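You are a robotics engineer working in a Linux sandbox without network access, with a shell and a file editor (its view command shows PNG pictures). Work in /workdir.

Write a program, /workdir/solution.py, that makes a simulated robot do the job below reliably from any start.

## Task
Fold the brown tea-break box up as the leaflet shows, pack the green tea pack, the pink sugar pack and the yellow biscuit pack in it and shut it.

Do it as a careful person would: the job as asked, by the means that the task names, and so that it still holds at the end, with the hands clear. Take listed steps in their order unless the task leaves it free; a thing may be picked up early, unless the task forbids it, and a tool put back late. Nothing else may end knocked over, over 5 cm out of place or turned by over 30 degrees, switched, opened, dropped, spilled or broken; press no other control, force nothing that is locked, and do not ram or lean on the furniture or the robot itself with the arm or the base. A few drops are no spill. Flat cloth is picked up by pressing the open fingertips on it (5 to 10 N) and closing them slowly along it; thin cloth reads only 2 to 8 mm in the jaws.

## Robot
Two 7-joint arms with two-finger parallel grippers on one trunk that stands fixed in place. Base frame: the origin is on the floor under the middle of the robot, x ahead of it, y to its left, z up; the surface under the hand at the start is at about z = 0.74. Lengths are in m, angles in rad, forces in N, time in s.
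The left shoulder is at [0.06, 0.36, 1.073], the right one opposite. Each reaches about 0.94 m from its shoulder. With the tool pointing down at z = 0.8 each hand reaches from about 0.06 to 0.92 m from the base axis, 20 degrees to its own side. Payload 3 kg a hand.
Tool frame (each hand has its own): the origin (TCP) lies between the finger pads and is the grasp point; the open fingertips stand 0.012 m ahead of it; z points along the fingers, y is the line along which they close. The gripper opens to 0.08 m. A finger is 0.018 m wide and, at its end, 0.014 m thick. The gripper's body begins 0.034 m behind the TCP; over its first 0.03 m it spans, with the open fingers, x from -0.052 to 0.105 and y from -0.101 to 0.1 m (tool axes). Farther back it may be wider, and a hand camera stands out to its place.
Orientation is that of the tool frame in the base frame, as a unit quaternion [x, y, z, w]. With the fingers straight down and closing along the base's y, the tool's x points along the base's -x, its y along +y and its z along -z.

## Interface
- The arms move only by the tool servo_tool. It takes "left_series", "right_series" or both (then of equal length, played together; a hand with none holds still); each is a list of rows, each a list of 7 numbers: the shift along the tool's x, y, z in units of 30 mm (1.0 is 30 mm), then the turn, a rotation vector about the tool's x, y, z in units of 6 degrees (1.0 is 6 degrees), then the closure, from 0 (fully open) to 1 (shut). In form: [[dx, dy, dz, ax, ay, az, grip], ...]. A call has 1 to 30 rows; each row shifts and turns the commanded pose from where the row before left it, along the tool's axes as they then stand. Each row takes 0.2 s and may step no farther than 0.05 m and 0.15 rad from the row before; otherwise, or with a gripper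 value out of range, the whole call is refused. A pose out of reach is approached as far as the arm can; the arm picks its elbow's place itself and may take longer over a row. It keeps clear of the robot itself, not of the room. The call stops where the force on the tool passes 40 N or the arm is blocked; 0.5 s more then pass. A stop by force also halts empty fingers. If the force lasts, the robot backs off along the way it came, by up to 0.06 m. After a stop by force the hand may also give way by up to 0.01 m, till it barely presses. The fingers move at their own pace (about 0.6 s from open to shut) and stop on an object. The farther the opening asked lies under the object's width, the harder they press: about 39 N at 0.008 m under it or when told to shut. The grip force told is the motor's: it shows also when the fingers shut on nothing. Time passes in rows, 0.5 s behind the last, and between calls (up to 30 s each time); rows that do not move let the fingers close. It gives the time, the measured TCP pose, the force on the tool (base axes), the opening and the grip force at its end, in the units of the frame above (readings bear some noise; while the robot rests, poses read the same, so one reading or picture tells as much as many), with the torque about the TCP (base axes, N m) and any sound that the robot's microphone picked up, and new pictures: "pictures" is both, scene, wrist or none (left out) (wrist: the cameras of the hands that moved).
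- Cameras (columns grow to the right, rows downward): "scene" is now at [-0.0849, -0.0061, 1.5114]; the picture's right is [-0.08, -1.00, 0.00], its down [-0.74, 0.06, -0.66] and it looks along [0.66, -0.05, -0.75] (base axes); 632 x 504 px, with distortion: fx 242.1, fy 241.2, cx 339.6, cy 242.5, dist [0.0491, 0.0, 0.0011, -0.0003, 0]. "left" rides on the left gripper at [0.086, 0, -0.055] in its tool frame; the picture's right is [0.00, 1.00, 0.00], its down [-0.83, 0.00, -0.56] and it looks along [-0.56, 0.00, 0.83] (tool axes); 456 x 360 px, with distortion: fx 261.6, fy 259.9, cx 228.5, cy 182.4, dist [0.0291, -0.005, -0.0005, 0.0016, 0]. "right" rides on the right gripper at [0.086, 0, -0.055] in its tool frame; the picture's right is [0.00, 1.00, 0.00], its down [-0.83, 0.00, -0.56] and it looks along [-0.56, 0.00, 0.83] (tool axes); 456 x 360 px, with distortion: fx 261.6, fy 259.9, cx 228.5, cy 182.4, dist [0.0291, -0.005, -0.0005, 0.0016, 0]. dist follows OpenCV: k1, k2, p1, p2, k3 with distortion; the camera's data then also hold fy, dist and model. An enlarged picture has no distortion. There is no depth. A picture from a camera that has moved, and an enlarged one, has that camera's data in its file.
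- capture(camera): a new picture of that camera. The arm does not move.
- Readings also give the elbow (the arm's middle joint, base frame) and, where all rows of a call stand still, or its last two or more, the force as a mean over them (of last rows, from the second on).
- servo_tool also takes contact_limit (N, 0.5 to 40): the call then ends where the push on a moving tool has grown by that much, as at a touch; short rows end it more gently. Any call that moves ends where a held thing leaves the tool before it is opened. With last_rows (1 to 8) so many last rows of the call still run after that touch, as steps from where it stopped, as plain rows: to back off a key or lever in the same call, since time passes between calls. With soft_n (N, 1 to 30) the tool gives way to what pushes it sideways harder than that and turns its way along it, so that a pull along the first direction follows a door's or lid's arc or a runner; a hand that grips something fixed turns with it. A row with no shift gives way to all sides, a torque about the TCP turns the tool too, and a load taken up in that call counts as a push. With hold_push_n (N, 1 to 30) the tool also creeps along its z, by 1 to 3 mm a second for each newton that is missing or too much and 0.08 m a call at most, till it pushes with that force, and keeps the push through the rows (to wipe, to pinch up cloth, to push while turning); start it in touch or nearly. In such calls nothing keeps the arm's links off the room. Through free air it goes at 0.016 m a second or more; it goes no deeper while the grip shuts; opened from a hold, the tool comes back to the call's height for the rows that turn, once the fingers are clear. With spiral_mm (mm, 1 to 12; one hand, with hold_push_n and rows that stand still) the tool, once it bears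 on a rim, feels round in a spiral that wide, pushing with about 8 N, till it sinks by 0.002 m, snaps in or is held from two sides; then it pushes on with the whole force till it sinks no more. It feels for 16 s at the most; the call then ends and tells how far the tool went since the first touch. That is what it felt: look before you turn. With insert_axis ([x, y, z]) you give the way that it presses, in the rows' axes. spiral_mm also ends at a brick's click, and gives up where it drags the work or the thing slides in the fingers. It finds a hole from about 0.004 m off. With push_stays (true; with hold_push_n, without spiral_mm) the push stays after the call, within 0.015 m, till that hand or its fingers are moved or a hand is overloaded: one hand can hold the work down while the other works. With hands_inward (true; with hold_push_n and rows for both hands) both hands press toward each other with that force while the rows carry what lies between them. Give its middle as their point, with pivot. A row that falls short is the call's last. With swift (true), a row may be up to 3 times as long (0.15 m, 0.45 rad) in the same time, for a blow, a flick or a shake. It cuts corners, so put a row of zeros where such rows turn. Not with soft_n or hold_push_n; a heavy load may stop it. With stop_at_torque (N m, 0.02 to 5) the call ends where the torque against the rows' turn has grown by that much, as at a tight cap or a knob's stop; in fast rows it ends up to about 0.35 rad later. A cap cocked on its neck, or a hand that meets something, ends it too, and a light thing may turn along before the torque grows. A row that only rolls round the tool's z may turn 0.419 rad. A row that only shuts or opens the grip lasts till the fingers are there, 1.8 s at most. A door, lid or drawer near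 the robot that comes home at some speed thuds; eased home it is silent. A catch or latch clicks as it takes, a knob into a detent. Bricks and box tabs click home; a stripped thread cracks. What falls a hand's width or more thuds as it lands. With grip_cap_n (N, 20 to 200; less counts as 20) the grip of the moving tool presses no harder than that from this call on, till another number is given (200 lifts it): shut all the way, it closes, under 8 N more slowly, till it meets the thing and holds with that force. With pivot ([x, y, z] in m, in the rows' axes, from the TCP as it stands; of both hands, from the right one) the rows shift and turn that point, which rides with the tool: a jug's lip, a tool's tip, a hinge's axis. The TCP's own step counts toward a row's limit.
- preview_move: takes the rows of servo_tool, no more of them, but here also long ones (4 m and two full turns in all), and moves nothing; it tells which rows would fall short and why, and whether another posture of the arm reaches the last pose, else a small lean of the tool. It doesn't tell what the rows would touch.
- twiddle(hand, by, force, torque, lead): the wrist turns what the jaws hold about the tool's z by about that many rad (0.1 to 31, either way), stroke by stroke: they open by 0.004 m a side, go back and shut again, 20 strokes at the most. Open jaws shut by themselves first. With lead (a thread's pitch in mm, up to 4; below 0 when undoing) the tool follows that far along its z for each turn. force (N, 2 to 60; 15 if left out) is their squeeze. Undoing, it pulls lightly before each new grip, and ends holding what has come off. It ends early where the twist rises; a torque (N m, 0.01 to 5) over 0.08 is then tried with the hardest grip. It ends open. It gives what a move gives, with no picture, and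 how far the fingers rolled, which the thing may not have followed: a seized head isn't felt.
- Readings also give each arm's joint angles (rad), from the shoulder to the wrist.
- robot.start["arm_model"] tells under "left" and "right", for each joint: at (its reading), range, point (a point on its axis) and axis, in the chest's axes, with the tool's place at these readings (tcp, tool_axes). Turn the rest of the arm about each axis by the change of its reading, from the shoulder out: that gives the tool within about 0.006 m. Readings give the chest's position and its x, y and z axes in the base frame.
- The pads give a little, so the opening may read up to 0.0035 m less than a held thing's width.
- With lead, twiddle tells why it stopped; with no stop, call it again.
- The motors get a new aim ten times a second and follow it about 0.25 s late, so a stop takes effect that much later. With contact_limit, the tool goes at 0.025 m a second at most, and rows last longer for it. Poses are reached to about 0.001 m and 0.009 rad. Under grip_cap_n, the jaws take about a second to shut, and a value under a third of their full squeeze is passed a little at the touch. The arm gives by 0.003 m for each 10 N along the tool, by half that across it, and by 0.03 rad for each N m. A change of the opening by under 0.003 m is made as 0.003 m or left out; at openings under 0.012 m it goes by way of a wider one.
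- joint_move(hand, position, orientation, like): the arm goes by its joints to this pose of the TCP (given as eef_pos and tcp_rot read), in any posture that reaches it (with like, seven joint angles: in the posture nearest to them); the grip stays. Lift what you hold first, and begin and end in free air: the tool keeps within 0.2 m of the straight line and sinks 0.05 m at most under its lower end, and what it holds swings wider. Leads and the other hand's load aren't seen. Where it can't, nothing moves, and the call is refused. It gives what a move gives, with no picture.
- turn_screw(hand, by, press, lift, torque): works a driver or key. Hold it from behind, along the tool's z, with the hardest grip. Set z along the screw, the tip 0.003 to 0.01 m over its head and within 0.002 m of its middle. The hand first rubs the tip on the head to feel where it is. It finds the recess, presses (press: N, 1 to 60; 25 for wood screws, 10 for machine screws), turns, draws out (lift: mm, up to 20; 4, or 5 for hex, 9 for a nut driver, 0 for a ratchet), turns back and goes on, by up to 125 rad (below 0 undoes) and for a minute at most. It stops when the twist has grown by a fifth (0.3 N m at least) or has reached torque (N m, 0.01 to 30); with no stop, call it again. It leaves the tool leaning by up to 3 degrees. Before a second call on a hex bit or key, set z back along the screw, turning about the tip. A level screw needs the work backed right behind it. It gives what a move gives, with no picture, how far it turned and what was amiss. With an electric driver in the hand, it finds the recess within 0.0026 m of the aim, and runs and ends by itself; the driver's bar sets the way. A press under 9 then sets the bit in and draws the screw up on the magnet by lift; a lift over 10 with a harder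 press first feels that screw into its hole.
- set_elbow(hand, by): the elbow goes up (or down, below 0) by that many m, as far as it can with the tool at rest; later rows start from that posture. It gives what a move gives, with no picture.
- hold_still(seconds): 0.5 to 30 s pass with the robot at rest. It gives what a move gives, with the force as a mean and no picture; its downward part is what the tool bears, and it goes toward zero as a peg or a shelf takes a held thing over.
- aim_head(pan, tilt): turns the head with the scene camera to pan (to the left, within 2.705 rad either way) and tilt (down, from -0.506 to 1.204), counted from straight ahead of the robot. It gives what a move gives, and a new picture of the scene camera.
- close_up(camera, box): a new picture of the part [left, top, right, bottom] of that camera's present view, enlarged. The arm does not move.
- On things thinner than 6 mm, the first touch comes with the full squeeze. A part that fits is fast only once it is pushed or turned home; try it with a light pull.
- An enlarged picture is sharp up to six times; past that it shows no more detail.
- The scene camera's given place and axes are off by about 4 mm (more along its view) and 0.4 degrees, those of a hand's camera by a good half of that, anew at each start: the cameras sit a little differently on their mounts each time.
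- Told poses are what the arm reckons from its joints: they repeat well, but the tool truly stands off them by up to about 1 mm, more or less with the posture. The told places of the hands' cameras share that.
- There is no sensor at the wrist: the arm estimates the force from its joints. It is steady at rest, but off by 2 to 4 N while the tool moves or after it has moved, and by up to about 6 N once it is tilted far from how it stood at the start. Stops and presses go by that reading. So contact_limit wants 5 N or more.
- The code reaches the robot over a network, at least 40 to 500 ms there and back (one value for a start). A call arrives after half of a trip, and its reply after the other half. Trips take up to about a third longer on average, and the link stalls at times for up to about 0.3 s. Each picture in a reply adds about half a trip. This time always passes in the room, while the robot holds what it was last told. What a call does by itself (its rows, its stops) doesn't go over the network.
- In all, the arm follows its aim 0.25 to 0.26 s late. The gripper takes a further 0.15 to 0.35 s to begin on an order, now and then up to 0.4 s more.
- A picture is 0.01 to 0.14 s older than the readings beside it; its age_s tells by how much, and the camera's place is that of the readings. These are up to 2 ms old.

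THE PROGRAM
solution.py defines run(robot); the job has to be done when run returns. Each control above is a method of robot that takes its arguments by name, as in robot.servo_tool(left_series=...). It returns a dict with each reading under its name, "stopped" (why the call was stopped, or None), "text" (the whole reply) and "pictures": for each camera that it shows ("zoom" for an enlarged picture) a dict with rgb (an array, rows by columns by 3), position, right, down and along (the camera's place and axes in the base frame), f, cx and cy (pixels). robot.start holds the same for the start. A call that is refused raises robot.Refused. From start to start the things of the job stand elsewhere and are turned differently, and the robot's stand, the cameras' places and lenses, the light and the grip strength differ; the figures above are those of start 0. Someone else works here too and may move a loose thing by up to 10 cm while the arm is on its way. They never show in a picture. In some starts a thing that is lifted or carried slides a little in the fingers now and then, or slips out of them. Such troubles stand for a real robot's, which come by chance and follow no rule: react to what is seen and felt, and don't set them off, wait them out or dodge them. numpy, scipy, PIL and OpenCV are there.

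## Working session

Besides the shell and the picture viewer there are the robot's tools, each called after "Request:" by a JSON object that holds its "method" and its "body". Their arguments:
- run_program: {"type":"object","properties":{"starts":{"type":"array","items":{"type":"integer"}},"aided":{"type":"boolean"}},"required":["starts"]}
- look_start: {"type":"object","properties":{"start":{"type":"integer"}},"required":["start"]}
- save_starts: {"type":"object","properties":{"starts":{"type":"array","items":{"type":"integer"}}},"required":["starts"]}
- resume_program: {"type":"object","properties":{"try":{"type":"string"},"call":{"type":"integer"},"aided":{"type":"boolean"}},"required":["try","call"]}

Start 0 reads:
t: 0.0
left_eef_pos: [0.4925, 0.1739, 0.9935]
left_tcp_rot: [0.0, 1.0, 0.0, 0.0]
left_wrist_force: [0.0, 0.0, 0.0]
left_wrist_torque: [0.0, 0.0, 0.0]
left_finger_gap: 0.08
left_grip_force: 0.1
left_joint angles: [0.311, -0.124, 0.096, 2.429, 0.016, 0.836, 0.394]
left_elbow: [0.0982, 0.34, 1.3969]
right_eef_pos: [0.5773, -0.2507, 0.9863]
right_tcp_rot: [0.0, 1.0, 0.001, 0.0]
right_wrist_force: [0.0, 0.0, 0.0]
right_wrist_torque: [0.0, 0.0, 0.0]
right_finger_gap: 0.08
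right_grip_force: 0.1
right_joint angles: [0.126, 0.049, 0.082, 2.243, -0.003, 0.85, 0.211]
right_elbow: [0.1561, -0.3409, 1.3851]
chest position: [-0.0001, 0.0001, 1.0729]
chest axes: [[1.0, 0.0, 0.0], [0.0, 1.0, 0.0], [0.0, 0.0, 1.0]]
head pan, tilt: [-0.077, 0.843]
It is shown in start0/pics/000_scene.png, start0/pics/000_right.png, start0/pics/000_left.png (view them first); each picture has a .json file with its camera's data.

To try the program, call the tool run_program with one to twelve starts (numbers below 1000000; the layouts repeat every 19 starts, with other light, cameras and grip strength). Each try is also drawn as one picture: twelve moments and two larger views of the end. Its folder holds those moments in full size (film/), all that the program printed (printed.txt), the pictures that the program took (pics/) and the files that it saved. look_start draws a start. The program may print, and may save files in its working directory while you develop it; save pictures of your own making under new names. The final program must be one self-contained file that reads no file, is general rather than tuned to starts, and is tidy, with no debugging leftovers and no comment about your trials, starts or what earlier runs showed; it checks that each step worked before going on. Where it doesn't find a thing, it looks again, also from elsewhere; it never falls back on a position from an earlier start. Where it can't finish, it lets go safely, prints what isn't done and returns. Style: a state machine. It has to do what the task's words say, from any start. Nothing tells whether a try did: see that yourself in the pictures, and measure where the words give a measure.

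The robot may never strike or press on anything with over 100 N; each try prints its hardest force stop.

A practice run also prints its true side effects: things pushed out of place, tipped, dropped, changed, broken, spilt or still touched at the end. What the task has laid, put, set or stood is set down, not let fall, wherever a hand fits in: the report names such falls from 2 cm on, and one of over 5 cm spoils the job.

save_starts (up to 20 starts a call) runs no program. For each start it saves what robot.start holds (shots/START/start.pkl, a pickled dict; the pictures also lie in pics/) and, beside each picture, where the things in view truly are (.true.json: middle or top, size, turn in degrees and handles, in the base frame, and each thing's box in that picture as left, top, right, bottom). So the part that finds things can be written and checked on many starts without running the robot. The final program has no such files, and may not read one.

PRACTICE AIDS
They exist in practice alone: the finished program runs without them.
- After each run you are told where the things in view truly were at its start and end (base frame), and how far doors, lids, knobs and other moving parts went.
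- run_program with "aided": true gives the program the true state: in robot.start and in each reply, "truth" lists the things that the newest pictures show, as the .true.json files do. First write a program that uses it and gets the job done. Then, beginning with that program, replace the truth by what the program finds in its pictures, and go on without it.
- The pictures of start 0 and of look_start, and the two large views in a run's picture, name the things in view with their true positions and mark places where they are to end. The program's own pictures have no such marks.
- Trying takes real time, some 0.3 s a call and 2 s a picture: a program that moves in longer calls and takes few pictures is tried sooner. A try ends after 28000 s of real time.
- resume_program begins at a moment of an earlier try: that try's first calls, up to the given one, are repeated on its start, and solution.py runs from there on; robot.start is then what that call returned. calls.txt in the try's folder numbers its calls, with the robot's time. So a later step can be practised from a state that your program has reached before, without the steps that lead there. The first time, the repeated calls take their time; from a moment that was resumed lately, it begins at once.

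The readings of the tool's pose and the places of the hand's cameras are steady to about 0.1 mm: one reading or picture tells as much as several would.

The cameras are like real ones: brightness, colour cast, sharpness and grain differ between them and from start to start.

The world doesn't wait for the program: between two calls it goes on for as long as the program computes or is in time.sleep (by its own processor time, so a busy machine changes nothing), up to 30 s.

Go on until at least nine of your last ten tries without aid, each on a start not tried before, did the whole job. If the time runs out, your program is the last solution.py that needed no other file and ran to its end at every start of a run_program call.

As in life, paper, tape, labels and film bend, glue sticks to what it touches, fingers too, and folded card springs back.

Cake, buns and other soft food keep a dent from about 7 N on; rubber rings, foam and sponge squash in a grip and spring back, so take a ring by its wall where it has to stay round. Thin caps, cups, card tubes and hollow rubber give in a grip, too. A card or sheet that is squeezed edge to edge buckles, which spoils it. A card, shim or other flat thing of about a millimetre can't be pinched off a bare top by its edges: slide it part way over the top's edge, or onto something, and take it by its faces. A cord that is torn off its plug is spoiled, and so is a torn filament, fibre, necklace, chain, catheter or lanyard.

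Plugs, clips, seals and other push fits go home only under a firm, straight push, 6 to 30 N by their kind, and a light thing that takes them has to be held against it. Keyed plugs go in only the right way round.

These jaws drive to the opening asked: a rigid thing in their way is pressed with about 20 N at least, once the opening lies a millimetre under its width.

```bash
cd /workdir; ls -laR . | head -50; cat start0/pics/*.json; nproc; free -g; python3 -c "import numpy, scipy, cv2, PIL; print(numpy.__version__, scipy.__version__, cv2.__version__, PIL.__version__)"; python3 --version; pip list 2>/dev/null
```

```text
.:
total 16
drwxr-xr-x  4 agent agent 4096 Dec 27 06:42 .
drwxr-xr-x 22 root  root  4096 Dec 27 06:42 ..
drwxr-xr-x  2 agent agent 4096 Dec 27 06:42 pics
drwxr-xr-x  3 agent agent 4096 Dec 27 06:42 start0

./pics:
total 8
drwxr-xr-x 2 agent agent 4096 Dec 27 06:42 .
drwxr-xr-x 4 agent agent 4096 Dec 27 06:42 ..

./start0:
total 12
drwxr-xr-x 3 agent agent 4096 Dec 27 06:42 .
drwxr-xr-x 4 agent agent 4096 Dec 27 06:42 ..
drwxr-xr-x 2 agent agent 4096 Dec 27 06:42 pics

./start0/pics:
total 976
drwxr-xr-x 2 agent agent   4096 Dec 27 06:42 .
drwxr-xr-x 3 agent agent   4096 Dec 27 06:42 ..
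-rw-r--r-- 1 agent agent    270 Jan  1  1970 000_left.json
-rw-r--r-- 1 agent agent 238260 Jan  1  1970 000_left.png
-rw-r--r-- 1 agent agent    274 Jan  1  1970 000_right.json
-rw-r--r-- 1 agent agent 237596 Jan  1  1970 000_right.png
-rw-r--r-- 1 agent agent    275 Jan  1  1970 000_scene.json
-rw-r--r-- 1 agent agent 491678 Jan  1  1970 000_scene.png
{"position": [0.4062, 0.174, 1.0467], "right": [-0.0009, 1.0, 0.0009], "down": [0.8265, 0.0003, 0.563], "along": [0.563, 0.0012, -0.8265], "f": 261.6, "cx": 228.5, "cy": 182.4, "fy": 259.9, "dist": [0.0291, -0.005, -0.0005, 0.0016, 0], "model": "radial", "age_s": 0.123}{"position": [0.492, -0.2519, 1.0417], "right": [-0.0008, 1.0, 0.0021], "down": [0.8265, -0.0005, 0.5629], "along": [0.5629, 0.0022, -0.8265], "f": 261.6, "cx": 228.5, "cy": 182.4, "fy": 259.9, "dist": [0.0291, -0.005, -0.0005, 0.0016, 0], "model": "radial", "age_s": 0.097}{"position": [-0.0849, -0.0061, 1.5114], "right": [-0.0769, -0.997, 0.0], "down": [-0.7449, 0.0574, -0.6647], "along": [0.6627, -0.0511, -0.7471], "f": 242.1, "cx": 339.6, "cy": 242.5, "fy": 241.2, "dist": [0.0491, 0.0, 0.0011, -0.0003, 0], "model": "radial", "age_s": 0.117}2
               total        used        free      shared  buff/cache   available
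Mem:               3           0           3           0           0           3
Swap:              0           0           0
2.3.5 1.16.1 4.12.0 12.3.0
Python 3.13.15
```

View /workdir/start0/pics/000_scene.png

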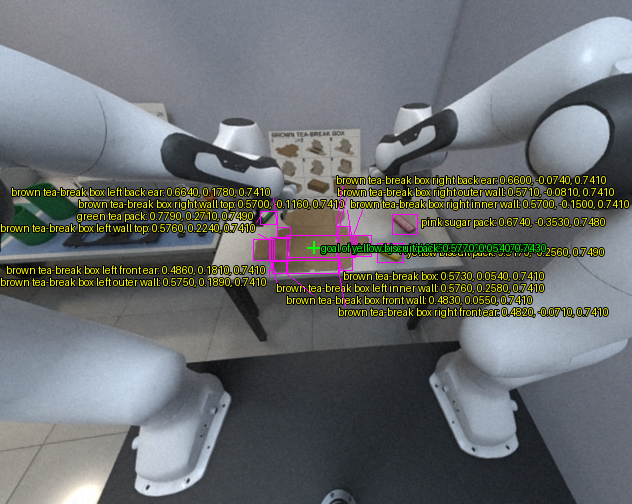

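View /workdir/start0/pics/000_right.png

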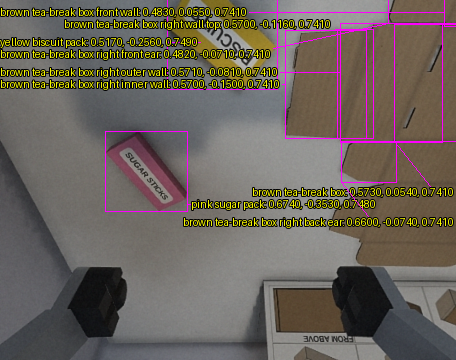

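View /workdir/start0/pics/000_left.png

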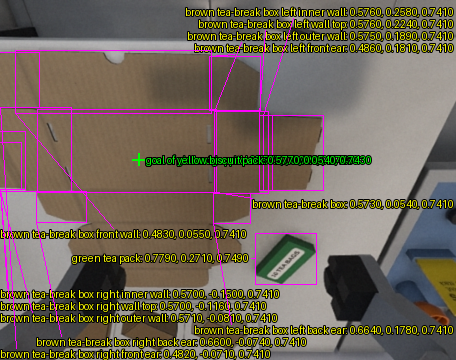

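Request:
{"method": "save_starts", "body": {"starts": [0,1,2,3,4,5,6,7,8,9,10,11,12,13,14,15,16,17,18]}}

```text
shots/0: start.pkl, pics/000_scene.true.json, pics/000_right.true.json, pics/000_left.true.json
shots/1: start.pkl, pics/000_scene.true.json, pics/000_right.true.json, pics/000_left.true.json
shots/2: start.pkl, pics/000_scene.true.json, pics/000_right.true.json, pics/000_left.true.json
shots/3: start.pkl, pics/000_scene.true.json, pics/000_right.true.json, pics/000_left.true.json
shots/4: start.pkl, pics/000_scene.true.json, pics/000_right.true.json, pics/000_left.true.json
shots/5: start.pkl, pics/000_scene.true.json, pics/000_right.true.json, pics/000_left.true.json
shots/6: start.pkl, pics/000_scene.true.json, pics/000_right.true.json, pics/000_left.true.json
shots/7: start.pkl, pics/000_scene.true.json, pics/000_right.true.json, pics/000_left.true.json
shots/8: start.pkl, pics/000_scene.true.json, pics/000_right.true.json, pics/000_left.true.json
shots/9: start.pkl, pics/000_scene.true.json, pics/000_right.true.json, pics/000_left.true.json
shots/10: start.pkl, pics/000_scene.true.json, pics/000_right.true.json, pics/000_left.true.json
shots/11: start.pkl, pics/000_scene.true.json, pics/000_right.true.json, pics/000_left.true.json
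shots/12: start.pkl, pics/000_scene.true.json, pics/000_right.true.json, pics/000_left.true.json
shots/13: start.pkl, pics/000_scene.true.json, pics/000_right.true.json, pics/000_left.true.json
shots/14: start.pkl, pics/000_scene.true.json, pics/000_right.true.json, pics/000_left.true.json
shots/15: start.pkl, pics/000_scene.true.json, pics/000_right.true.json, pics/000_left.true.json
shots/16: start.pkl, pics/000_scene.true.json, pics/000_right.true.json, pics/000_left.true.json
shots/17: start.pkl, pics/000_scene.true.json, pics/000_right.true.json, pics/000_left.true.json
shots/18: start.pkl, pics/000_scene.true.json, pics/000_right.true.json, pics/000_left.true.json
```

```bash
cd /workdir; cat > solution.py <<'EOF'
import numpy as np, pickle
from PIL import Image
def run(robot):
    s = robot.start
    print(s.keys())
    for k,v in s.items():
        if k!='pictures': print(k, v)
    for c,p in s['pictures'].items():
        print(c, {k:(v if k!='rgb' else v.shape) for k,v in p.items()})
    r = robot.close_up(camera='scene', box=[262,122,368,206])
    print(r['text'])
    print({k:(v if k!='rgb' else v.shape) for k,v in r['pictures']['zoom'].items()})
    r = robot.close_up(camera='scene', box=[230,170,430,300])
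    print([m for m in dir(robot) if not m.startswith('_')])
EOF
```

```text
(no output)
```

Request:
{"method": "run_program", "body": {"starts": [0], "aided": true}}

```text
start 0: the program ran to its end; ended at 1 s after 2 calls; force stops 0; side effects: none; picture: runs/002_start0/film.png
truly, at the start (base frame, m): brown tea-break box middle [0.573, 0.054, 0.741], turned -91.0 degrees; green tea pack middle [0.779, 0.271, 0.749], turned 152.0 degrees; brown tea-break box inside top [0.577, 0.054, 0.743], turned -91.0 degrees; pink sugar pack middle [0.674, -0.353, 0.748], turned 28.0 degrees; yellow biscuit pack middle [0.517, -0.256, 0.749], turned -128.0 degrees; brown tea-break box left front ear middle [0.486, 0.181, 0.741], turned to -0.0 degrees (shut 90.0, open 0.0); brown tea-break box right inner wall middle [0.57, -0.15, 0.741], turned to 0.0 degrees (shut 90.0, open 0.0); brown tea-break box left outer wall middle [0.575, 0.189, 0.741], turned to -0.0 degrees (shut 90.0, open 0.0); brown tea-break box left wall top middle [0.576, 0.224, 0.741], turned to 0.0 degrees (shut 90.0, open 0.0); brown tea-break box left inner wall middle [0.576, 0.258, 0.741], turned to 0.0 degrees (shut 90.0, open 0.0); brown tea-break box front wall middle [0.483, 0.055, 0.741], turned to 0.0 degrees (shut 90.0, open 0.0); brown tea-break box right wall top middle [0.57, -0.116, 0.741], turned to 0.0 degrees (shut 90.0, open 0.0); brown tea-break box right outer wall middle [0.571, -0.081, 0.741], turned to -0.0 degrees (shut 90.0, open 0.0); brown tea-break box left back ear middle [0.664, 0.178, 0.741], turned to 0.0 degrees (shut 90.0, open 0.0); brown tea-break box right back ear middle [0.66, -0.074, 0.741], turned to 0.0 degrees (shut 90.0, open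 0.0); brown tea-break box right front ear middle [0.482, -0.071, 0.741], turned to -0.0 degrees (shut 90.0, open 0.0)
truly, at the end (base frame, m): brown tea-break box middle [0.573, 0.054, 0.741], turned -91.0 degrees; green tea pack middle [0.779, 0.271, 0.749], turned 152.0 degrees; brown tea-break box inside top [0.577, 0.054, 0.743], turned -91.0 degrees; pink sugar pack middle [0.674, -0.353, 0.748], turned 28.0 degrees; yellow biscuit pack middle [0.517, -0.256, 0.749], turned -128.0 degrees; brown tea-break box left front ear middle [0.486, 0.181, 0.741], turned to -0.0 degrees (shut 90.0, open 0.0); brown tea-break box right inner wall middle [0.57, -0.15, 0.741], turned to 0.0 degrees (shut 90.0, open 0.0); brown tea-break box left outer wall middle [0.575, 0.189, 0.741], turned to -0.0 degrees (shut 90.0, open 0.0); brown tea-break box left wall top middle [0.576, 0.224, 0.741], turned to 0.0 degrees (shut 90.0, open 0.0); brown tea-break box left inner wall middle [0.576, 0.258, 0.741], turned to 0.0 degrees (shut 90.0, open 0.0); brown tea-break box front wall middle [0.483, 0.055, 0.741], turned to 0.0 degrees (shut 90.0, open 0.0); brown tea-break box right wall top middle [0.57, -0.116, 0.741], turned to 0.0 degrees (shut 90.0, open 0.0); brown tea-break box right outer wall middle [0.571, -0.081, 0.741], turned to -0.0 degrees (shut 90.0, open 0.0); brown tea-break box left back ear middle [0.664, 0.178, 0.741], turned to 0.0 degrees (shut 90.0, open 0.0); brown tea-break box right back ear middle [0.66, -0.074, 0.741], turned to 0.0 degrees (shut 90.0, open 0.0); brown tea-break box right front ear middle [0.482, -0.071, 0.741], turned to -0.0 degrees (shut 90.0, open 0.0)
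truly, parts that move: brown tea-break box left front ear turns from 90 (shut) to 0 (open) degrees: -0 at the start, -0 to -0 on the way, -0 at the end; brown tea-break box right inner wall turns from 90 (shut) to 0 (open) degrees: 0 at the start, 0 to 0 on the way, 0 at the end; brown tea-break box left outer wall turns from 90 (shut) to 0 (open) degrees: -0 at the start, -0 to -0 on the way, -0 at the end; brown tea-break box left wall top turns from 90 (shut) to 0 (open) degrees: 0 at the start, 0 to 0 on the way, 0 at the end; brown tea-break box left inner wall turns from 90 (shut) to 0 (open) degrees: 0 at the start, 0 to 0 on the way, 0 at the end; brown tea-break box front wall turns from 90 (shut) to 0 (open) degrees: 0 at the start, 0 to 0 on the way, 0 at the end; brown tea-break box right wall top turns from 90 (shut) to 0 (open) degrees: 0 at the start, 0 to 0 on the way, 0 at the end; brown tea-break box right outer wall turns from 90 (shut) to 0 (open) degrees: -0 at the start, -0 to -0 on the way, -0 at the end
79, -0.9922], [0.3941, 0.919, 0.0119], [-0.6848, 0.285, 0.6707], [0.3842, 0.9233, 0.0], [0.0003, -0.0001, 1.0]], 'slides': [False, False, False, False, False, False, False], 'tcp': [0.4925, 0.1739, -0.0796], 'tool_axes': [[-1.0, 0.0006, 0.0003], [0.0006, 1.0, 0.0001], [-0.0003, 0.0001, -1.0]]}, 'right': {'at': [0.12531, 0.04922, 0.08273, 2.2424, -0.00314, 0.85015, 0.21101], 'range': [[-2.86234, 2.86234], [-1.72788, 1.72788], [-2.86234, 2.86234], [0.10472, 3.03687], [-2.86234, 2.86234], [-0.57596, 3.12414], [-3.64774, 2.07694]], 'point': [[0.06, -0.36, 0.0], [0.06, -0.36, 0.0], [0.0754, -0.3581, 0.3156], [0.156, -0.341, 0.3116], [0.4914, -0.2694, 0.1202], [0.4914, -0.2694, 0.1202], [0.5775, -0.2509, 0.0132]], 'axis': [[0.0, 0.0, 1.0], [-0.125, 0.9922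, 0.0], [0.0488, 0.0061, 0.9988], [-0.2065, 0.9784, 0.0041], [0.7346, 0.1578, -0.6599], [-0.2086, 0.978, 0.0017], [-0.0003, 0.0016, -1.0]], 'slides': [False, False, False, False, False, False, False], 'tcp': [0.5774, -0.2507, -0.0868], 'tool_axes': [[-1.0, 0.0008, 0.0003], [0.0008, 1.0, 0.0016], [-0.0003, 0.0016, -1.0]]}}
scene {'position': array([-0.0849, -0.0061,  1.5114]), 'right': array([-0.0769, -0.997 ,  0.    ]), 'down': array([-0.7449,  0.0574, -0.6647]), 'along': array([ 0.6627, -0.0511, -0.7471]), 'f': 242.1, 'cx': 339.6, 'cy': 242.5, 'fy': 241.2, 'dist': array([ 0.0491,  0.    ,  0.0011, -0.0003,  0.    ]), 'model': 'radial', 'age_s': 0.117, 'rgb': (504, 632, 3)}
right {'position': array([ 0.492 , -0.2519,  1.0417]), 'right': array([-8.0e-04,  1.0e+00,  2.1e-03]), 'down': array([ 8.265e-01, -5.000e-04,  5.629e-01]), 'along': array([ 0.5629,  0.0022, -0.8265]), 'f': 261.6, 'cx': 228.5, 'cy': 182.4, 'fy': 259.9, 'dist': array([ 0.0291, -0.005 , -0.0005,  0.0016,  0.    ]), 'model': 'radial', 'age_s': 0.097, 'rgb': (360, 456, 3)}
left {'position': array([0.4062, 0.174 , 1.0467]), 'right': array([-9.e-04,  1.e+00,  9.e-04]), 'down': array([8.265e-01, 3.000e-04, 5.630e-01]), 'along': array([ 0.563 ,  0.0012, -0.8265]), 'f': 261.6, 'cx': 228.5, 'cy': 182.4, 'fy': 259.9, 'dist': array([ 0.0291, -0.005 , -0.0005,  0.0016,  0.    ]), 'model': 'radial', 'age_s': 0.123, 'rgb': (360, 456, 3)}
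5.99 times; it has an f, cx and cy of its own
{'position': array([-0.0849, -0.0061,  1.5114]), 'right': array([-0.0769, -0.997 ,  0.    ]), 'down': array([-0.7449,  0.0574, -0.6647]), 'along': array([ 0.6627, -0.0511, -0.7471]), 'f': 1450.5, 'cx': 462.2, 'cy': 719.8, 'age_s': 0.12, 'rgb': (504, 632, 3)}
['Refused', 'start']
```

```bash
cd /workdir; find runs | head -50; cat runs/002_start0/calls.txt; cat runs/002_start0/printed.txt | cut -c1-6000; cat shots/0/pics/000_scene.true.json
```

```text
runs
runs/002_start0
runs/002_start0/film
runs/002_start0/film/01_0s.png
runs/002_start0/film/06_1s.png
runs/002_start0/film/03_0s.png
runs/002_start0/film/08_1s.png
runs/002_start0/film/11_1s.png
runs/002_start0/film/02_0s.png
runs/002_start0/film/00_0s.png
runs/002_start0/film/04_0s.png
runs/002_start0/film/07_1s.png
runs/002_start0/film/10_1s.png
runs/002_start0/film/05_0s.png
runs/002_start0/film/09_1s.png
runs/002_start0/calls.txt
runs/002_start0/solution.py
runs/002_start0/printed.txt
runs/002_start0/pics
runs/002_start0/pics/000_scene.png
runs/002_start0/pics/000_left.json
runs/002_start0/pics/000_left.png
runs/002_start0/pics/002_zoom.json
runs/002_start0/pics/000_scene.json
runs/002_start0/pics/000_right.png
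runs/002_start0/pics/001_zoom.png
runs/002_start0/pics/001_zoom.json
runs/002_start0/pics/002_zoom.png
runs/002_start0/pics/000_right.json
runs/002_start0/film.png
1 0.2 s close_up
2 0.7 s close_up
dict_keys(['stopped', 'text', 't', 'left_eef_pos', 'left_tcp_rot', 'left_wrist_force', 'left_wrist_torque', 'left_finger_gap', 'left_grip_force', 'left_joint angles', 'left_elbow', 'right_eef_pos', 'right_tcp_rot', 'right_wrist_force', 'right_wrist_torque', 'right_finger_gap', 'right_grip_force', 'right_joint angles', 'right_elbow', 'chest position', 'chest axes', 'head pan, tilt', 'truth', 'pictures', 'arm_model'])
stopped None
text t: 0.0
left_eef_pos: [0.4925, 0.1739, 0.9935]
left_tcp_rot: [0.0, 1.0, 0.0, 0.0]
left_wrist_force: [0.0, 0.0, 0.0]
left_wrist_torque: [0.0, 0.0, 0.0]
left_finger_gap: 0.08
left_grip_force: 0.1
left_joint angles: [0.311, -0.124, 0.096, 2.429, 0.016, 0.836, 0.394]
left_elbow: [0.0982, 0.34, 1.3969]
right_eef_pos: [0.5773, -0.2507, 0.9863]
right_tcp_rot: [0.0, 1.0, 0.001, 0.0]
right_wrist_force: [0.0, 0.0, 0.0]
right_wrist_torque: [0.0, 0.0, 0.0]
right_finger_gap: 0.08
right_grip_force: 0.1
right_joint angles: [0.126, 0.049, 0.082, 2.243, -0.003, 0.85, 0.211]
right_elbow: [0.1561, -0.3409, 1.3851]
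chest position: [-0.0001, 0.0001, 1.0729]
chest axes: [[1.0, 0.0, 0.0], [0.0, 1.0, 0.0], [0.0, 0.0, 1.0]]
head pan, tilt: [-0.077, 0.843]
t 0.0
left_eef_pos [0.4925, 0.1739, 0.9935]
left_tcp_rot [0.0, 1.0, 0.0, 0.0]
left_wrist_force [0.0, 0.0, 0.0]
left_wrist_torque [0.0, 0.0, 0.0]
left_finger_gap 0.08
left_grip_force 0.1
left_joint angles [0.311, -0.124, 0.096, 2.429, 0.016, 0.836, 0.394]
left_elbow [0.0982, 0.34, 1.3969]
right_eef_pos [0.5773, -0.2507, 0.9863]
right_tcp_rot [0.0, 1.0, 0.001, 0.0]
right_wrist_force [0.0, 0.0, 0.0]
right_wrist_torque [0.0, 0.0, 0.0]
right_finger_gap 0.08
right_grip_force 0.1
right_joint angles [0.126, 0.049, 0.082, 2.243, -0.003, 0.85, 0.211]
right_elbow [0.1561, -0.3409, 1.3851]
chest position [-0.0001, 0.0001, 1.0729]
chest axes [[1.0, 0.0, 0.0], [0.0, 1.0, 0.0], [0.0, 0.0, 1.0]]
head pan, tilt [-0.077, 0.843]
truth [{'name': 'brown tea-break box', 'centre': [0.573, 0.054, 0.741], 'size': [0.206, 0.118, 0.003], 'yaw': -91.0, 'tilt': 0, 'foot_top_z': [0.74, 0.743]}, {'name': 'green tea pack', 'centre': [0.779, 0.271, 0.749], 'size': [0.1, 0.056, 0.018], 'yaw': 152.0, 'tilt': 0, 'foot_top_z': [0.74, 0.758]}, {'name': 'brown tea-break box inside', 'top': [0.577, 0.054, 0.743], 'size': [0.162, 0.091], 'yaw': -91.0}, {'name': 'pink sugar pack', 'centre': [0.674, -0.353, 0.748], 'size': [0.105, 0.045, 0.017], 'yaw': 28.0, 'tilt': 0, 'foot_top_z': [0.74, 0.757]}, {'name': 'yellow biscuit pack', 'centre': [0.517, -0.256, 0.749], 'size': [0.09, 0.05, 0.018], 'yaw': -128.0, 'tilt': 0, 'foot_top_z': [0.74, 0.758]}, {'name': 'brown tea-break box left front ear', 'centre': [0.486, 0.181, 0.741], 'handles': [[0.49, 0.202, 0.741]], 'moves': 'turns', 'axis': [1.0, -0.02, 0.0], 'pivot': [0.483, 0.155, 0.741], 'now': -0.0, 'shut_open': [90.0, 0.0]}, {'name':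 'brown tea-break box right inner wall', 'centre': [0.57, -0.15, 0.741], 'handles': [[0.569, -0.174, 0.741]], 'moves': 'turns', 'axis': [-1.0, 0.02, 0.0], 'pivot': [0.57, -0.119, 0.741], 'now': 0.0, 'shut_open': [90.0, 0.0]}, {'name': 'brown tea-break box left outer wall', 'centre': [0.575, 0.189, 0.741], 'moves': 'turns', 'axis': [1.0, -0.02, 0.0], 'pivot': [0.575, 0.157, 0.741], 'now': -0.0, 'shut_open': [90.0, 0.0]}, {'name': 'brown tea-break box left wall top', 'centre': [0.576, 0.224, 0.741], 'moves': 'turns', 'axis': [1.0, -0.02, 0.0], 'pivot': [0.576, 0.22, 0.741], 'now': 0.0, 'shut_open': [90.0, 0.0]}, {'name': 'brown tea-break box left inner wall', 'centre': [0.576, 0.258, 0.741], 'handles': [[0.577, 0.281, 0.741]], 'moves': 'turns', 'axis': [1.0, -0.02, 0.0], 'pivot': [0.576, 0.227, 0.741], 'now': 0.0, 'shut_open': [90.0, 0.0]}, {'name': 'brown tea-break box front wall', 'centre': [0.483, 0.055, 0.741], 'moves': 'turns', 'axis': [0.02, 1.0, 0.0], 'pivot': [0.514, 0.055, 0.741], 'now': 0.0, 'shut_open': [90.0, 0.0]}, {'name': 'brown tea-break box right wall top', 'centre': [0.57, -0.116, 0.741], 'moves': 'turns', 'axis': [-1.0, 0.02, 0.0], 'pivot': [0.57, -0.113, 0.741], 'now': 0.0, 'shut_open': [90.0, 0.0]}, {'name': 'brown tea-break box right outer wall', 'centre': [0.571, -0.081, 0.741], 'moves': 'turns', 'axis': [-1.0, 0.02, 0.0], 'pivot': [0.571, -0.05, 0.741], 'now': -0.0, 'shut_open': [90.0, 0.0]}, {'name': 'brown tea-break box left back ear', 'centre': [0.664, 0.178, 0.741], 'handles': [[0.66, 0.199, 0.741]], 'moves': 'turns', 'axis': [1.0, -0.02, 0.0], 'pivot': [0.666, 0.152, 0.741], 'now': 0.0, 'shut_open': [90.0, 0.0]}, {'name': 'brown tea-break box right back ear', 'centre': [0.66, -0.074, 0.741], 'handles': [[0.656, -0.095, 0.741]], 'moves': 'turns',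 'axis': [-1.0, 0.02, 0.0], 'pivot': [0.663, -0.048, 0.741], 'now': 0.0, 'shut_open': [90.0, 0.0]}, {'name': 'brown tea-break box right front ear', 'centre': [0.482, -0.071, 0.741], 'handles': [[0.485, -0.092, 0.741]], 'moves': 'turns', 'axis': [-1.0, 0.02, 0.0], 'pivot': [0.48, -0.045, 0.741], 'now': -0.0, 'shut_open': [90.0, 0.0]}]
arm_model {'left': {'at': [0.3098, -0.12462, 0.09599, 2.43002, 0.01606, 0.83601, 0.39375], 'range': [[-2.86234, 2.86234], [-1.72788, 1.72788], [-2.86234, 2.86234], [0.10472, 3.03687], [-2.86234, 2.86234], [-0.57596, 3.12414], [-3.64774, 2.07694]], 'point': [[0.06, 0.36, 0.0], [0.06, 0.36, 0.0], [0.0226, 0.372, 0.3135], [0.0978, 0.3396, 0.3238], [0.4113, 0.2077, 0.1274], [0.4113, 0.2077, 0.1274], [0.4925, 0.1739, 0.0204]], 'axis': [[0.0, 0.0, -1.0], [0.3049, 0.9524, 0.0], [0.1184, -0.0379, -0.9922], [0.3941, 0.919, 0.0119], [-0.6848, 0.285, 0.6707], [0.3842, 0.9233, 0.0], [0.0003, -0.0001, 1.0]], 'slides': [False, False, False, False, False, False, False], 'tcp': [0.4925, 0.1739, -0.0796], 'tool_axes': [[-1.0, 0.0006, 0.0003], [0.0006, 1.0, 0.0001], [-0.0003, 0.0001, -1.0]]}, 'right': {'at': [0.12531, 0.04922, 0.08273, 2.2424, -0.00314, 0.85015, 0.21101], 'range': [[-2.86234, 2.86234], [-1.72788, 1.72788], [-2.86234, 2.86234], [0.10472, 3.03687], [-2.86234, 2.86234], [-0.57596, 3.12414], [-3.64774, 2.07694]], 'point': [[0.06, -0.36, 0.0], [0.06, -0.36, 0.0], [0.0754, -0.3581, 0.3156], [0.156, -0.341, 0.3116], [0.4914, -0.2694, 0.1202], [0.4914, -0.2694, 0.1202], [0.5775, -0.2509, 0.0132]], 'axis': [[0.0, 0.0, 1.0], [-0.125, 0.9922, 0.0], [0.0488, 0.0061, 0.9988], [-0.2065, 0.9784, 0.0041], [0.7346, 0.1578, -0.6599], [-0.2086, 0.978, 0.0017], [-0.0003, 0.0016, -1.0]], 'slides': [False, False, False, False, False, False, False], 'tcp': [0.5774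, -0.2507, -0.0868], 'tool_axes': [[-1.0, 0.0008, 0.0003], [0.0008, 1.0, 0.0016], [-0.0003, 0.0016, -1.0]]}}
scene {'position': array([-0.0849, -0.0061,  1.5114]), 'right': array([-0.0769, -0.997 ,  0.    ]), 'down': array([-0.7449,  0.0574, -0.6647]), 'along': array([ 0.6627, -0.0511, -0.7471]), 'f': 242.1, 'cx': 339.6, 'cy': 242.5, 'fy': 241.2, 'dist': array([ 0.0491,  0.    ,  0.0011, -0.0003,  0.    ]), 'model': 'radial', 'age_s': 0.117, 'rgb': (504, 632, 3)}
right {'position': array([ 0.492 , -0.2519,  1.0417]), 'right': array([-8.0e-04,  1.0e+00,  2.1e-03]), 'down': array([ 8.265e-01, -5.000e-04,  5.629e-01]), 'along': array([ 0.5629,  0.0022, -0.8265]), 'f': 261.6, 'cx': 228.5, 'cy': 182.4, 'fy': 259.9, 'dist': array([ 0.0291, -0.005 , -0.0005,  0.0016,  0.    ]), 'model': 'radial', 'age_s': 0.097, 'rgb': (360, 456, 3)}
left {'position': array([0.4062, 0.174 , 1.0467]), 'right': array([-9.e-04,  1.e+00,  9.e-04]), 'down': array([8.265e-01, 3.000e-04, 5.630e-01]), 'along': array([ 0.563 ,  0.0012, -0.8265]), 'f': 261.6, 'cx': 228.5, 'cy': 182.4, 'fy': 259.9, 'dist': array([ 0.0291, -0.005 , -0.0005,  0.0016,  0.    ]), 'model': 'radial', 'age_s': 0.123, 'rgb': (360, 456, 3)}
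5.99 times; it has an f, cx and cy of its own
{'position': array([-0.0849, -0.0061,  1.5114]), 'right': array([-0.0769, -0.997 ,  0.    ]), 'down': array([-0.7449,  0.0574, -0.6647]), 'along': array([ 0.6627, -0.0511, -0.7471]), 'f': 1450.5, 'cx': 462.2, 'cy': 719.8, 'age_s': 0.12, 'rgb': (504, 632, 3)}
['Refused', 'start']
{"time_s": 0.0, "things": [{"name": "brown tea-break box", "centre": [0.573, 0.054, 0.741], "size": [0.206, 0.118, 0.003], "yaw": -91.0, "tilt": 0, "foot_top_z": [0.74, 0.743], "box": [286, 235, 339, 260]}, {"name": "green tea pack", "centre": [0.779, 0.271, 0.749], "size": [0.1, 0.056, 0.018], "yaw": 152.0, "tilt": 0, "foot_top_z": [0.74, 0.758], "box": [260, 211, 277, 224]}, {"name": "brown tea-break box inside", "top": [0.577, 0.054, 0.743], "size": [0.162, 0.091], "yaw": -91.0}, {"name": "pink sugar pack", "centre": [0.674, -0.353, 0.748], "size": [0.105, 0.045, 0.017], "yaw": 28.0, "tilt": 0, "foot_top_z": [0.74, 0.757], "box": [392, 214, 417, 234]}, {"name": "yellow biscuit pack", "centre": [0.517, -0.256, 0.749], "size": [0.09, 0.05, 0.018], "yaw": -128.0, "tilt": 0, "foot_top_z": [0.74, 0.758], "box": [377, 243, 403, 262]}, {"name": "brown tea-break box left front ear", "centre": [0.486, 0.181, 0.741], "handles": [[0.49, 0.202, 0.741]], "moves": "turns", "axis": [1.0, -0.02, 0.0], "pivot": [0.483, 0.155, 0.741], "now": -0.0, "shut_open": [90.0, 0.0], "box": [272, 260, 287, 273]}, {"name": "brown tea-break box right inner wall", "centre": [0.57, -0.15, 0.741], "handles": [[0.569, -0.174, 0.741]], "moves": "turns", "axis": [-1.0, 0.02, 0.0], "pivot": [0.57, -0.119, 0.741], "now": 0.0, "shut_open": [90.0, 0.0], "box": [353, 235, 371, 256]}, {"name": "brown tea-break box left outer wall", "centre": [0.575, 0.189, 0.741], "moves": "turns", "axis":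 [1.0, -0.02, 0.0], "pivot": [0.575, 0.157, 0.741], "now": -0.0, "shut_open": [90.0, 0.0], "box": [270, 237, 289, 261]}, {"name": "brown tea-break box left wall top", "centre": [0.576, 0.224, 0.741], "moves": "turns", "axis": [1.0, -0.02, 0.0], "pivot": [0.576, 0.22, 0.741], "now": 0.0, "shut_open": [90.0, 0.0], "box": [269, 239, 274, 260]}, {"name": "brown tea-break box left inner wall", "centre": [0.576, 0.258, 0.741], "handles": [[0.577, 0.281, 0.741]], "moves": "turns", "axis": [1.0, -0.02, 0.0], "pivot": [0.576, 0.227, 0.741], "now": 0.0, "shut_open": [90.0, 0.0], "box": [253, 239, 272, 260]}, {"name": "brown tea-break box front wall", "centre": [0.483, 0.055, 0.741], "moves": "turns", "axis": [0.02, 1.0, 0.0], "pivot": [0.514, 0.055, 0.741], "now": 0.0, "shut_open": [90.0, 0.0], "box": [286, 257, 339, 273]}, {"name": "brown tea-break box right wall top", "centre": [0.57, -0.116, 0.741], "moves": "turns", "axis": [-1.0, 0.02, 0.0], "pivot": [0.57, -0.113, 0.741], "now": 0.0, "shut_open": [90.0, 0.0], "box": [351, 235, 356, 256]}, {"name": "brown tea-break box right outer wall", "centre": [0.571, -0.081, 0.741], "moves": "turns", "axis": [-1.0, 0.02, 0.0], "pivot": [0.571, -0.05, 0.741], "now": -0.0, "shut_open": [90.0, 0.0], "box": [337, 235, 355, 257]}, {"name": "brown tea-break box left back ear", "centre": [0.664, 0.178, 0.741], "handles": [[0.66, 0.199, 0.741]], "moves": "turns", "axis": [1.0, -0.02, 0.0], "pivot": [0.666, 0.152, 0.741], "now": 0.0, "shut_open": [90.0, 0.0], "box": [277, 227, 290, 238]}, {"name": "brown tea-break box right back ear", "centre": [0.66, -0.074, 0.741], "handles": [[0.656, -0.095, 0.741]], "moves": "turns", "axis": [-1.0, 0.02, 0.0], "pivot": [0.663, -0.048, 0.741], "now": 0.0, "shut_open": [90.0, 0.0], "box": [336, 226, 349, 235]},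 {"name": "brown tea-break box right front ear", "centre": [0.482, -0.071, 0.741], "handles": [[0.485, -0.092, 0.741]], "moves": "turns", "axis": [-1.0, 0.02, 0.0], "pivot": [0.48, -0.045, 0.741], "now": -0.0, "shut_open": [90.0, 0.0], "box": [338, 257, 352, 270]}]}
```

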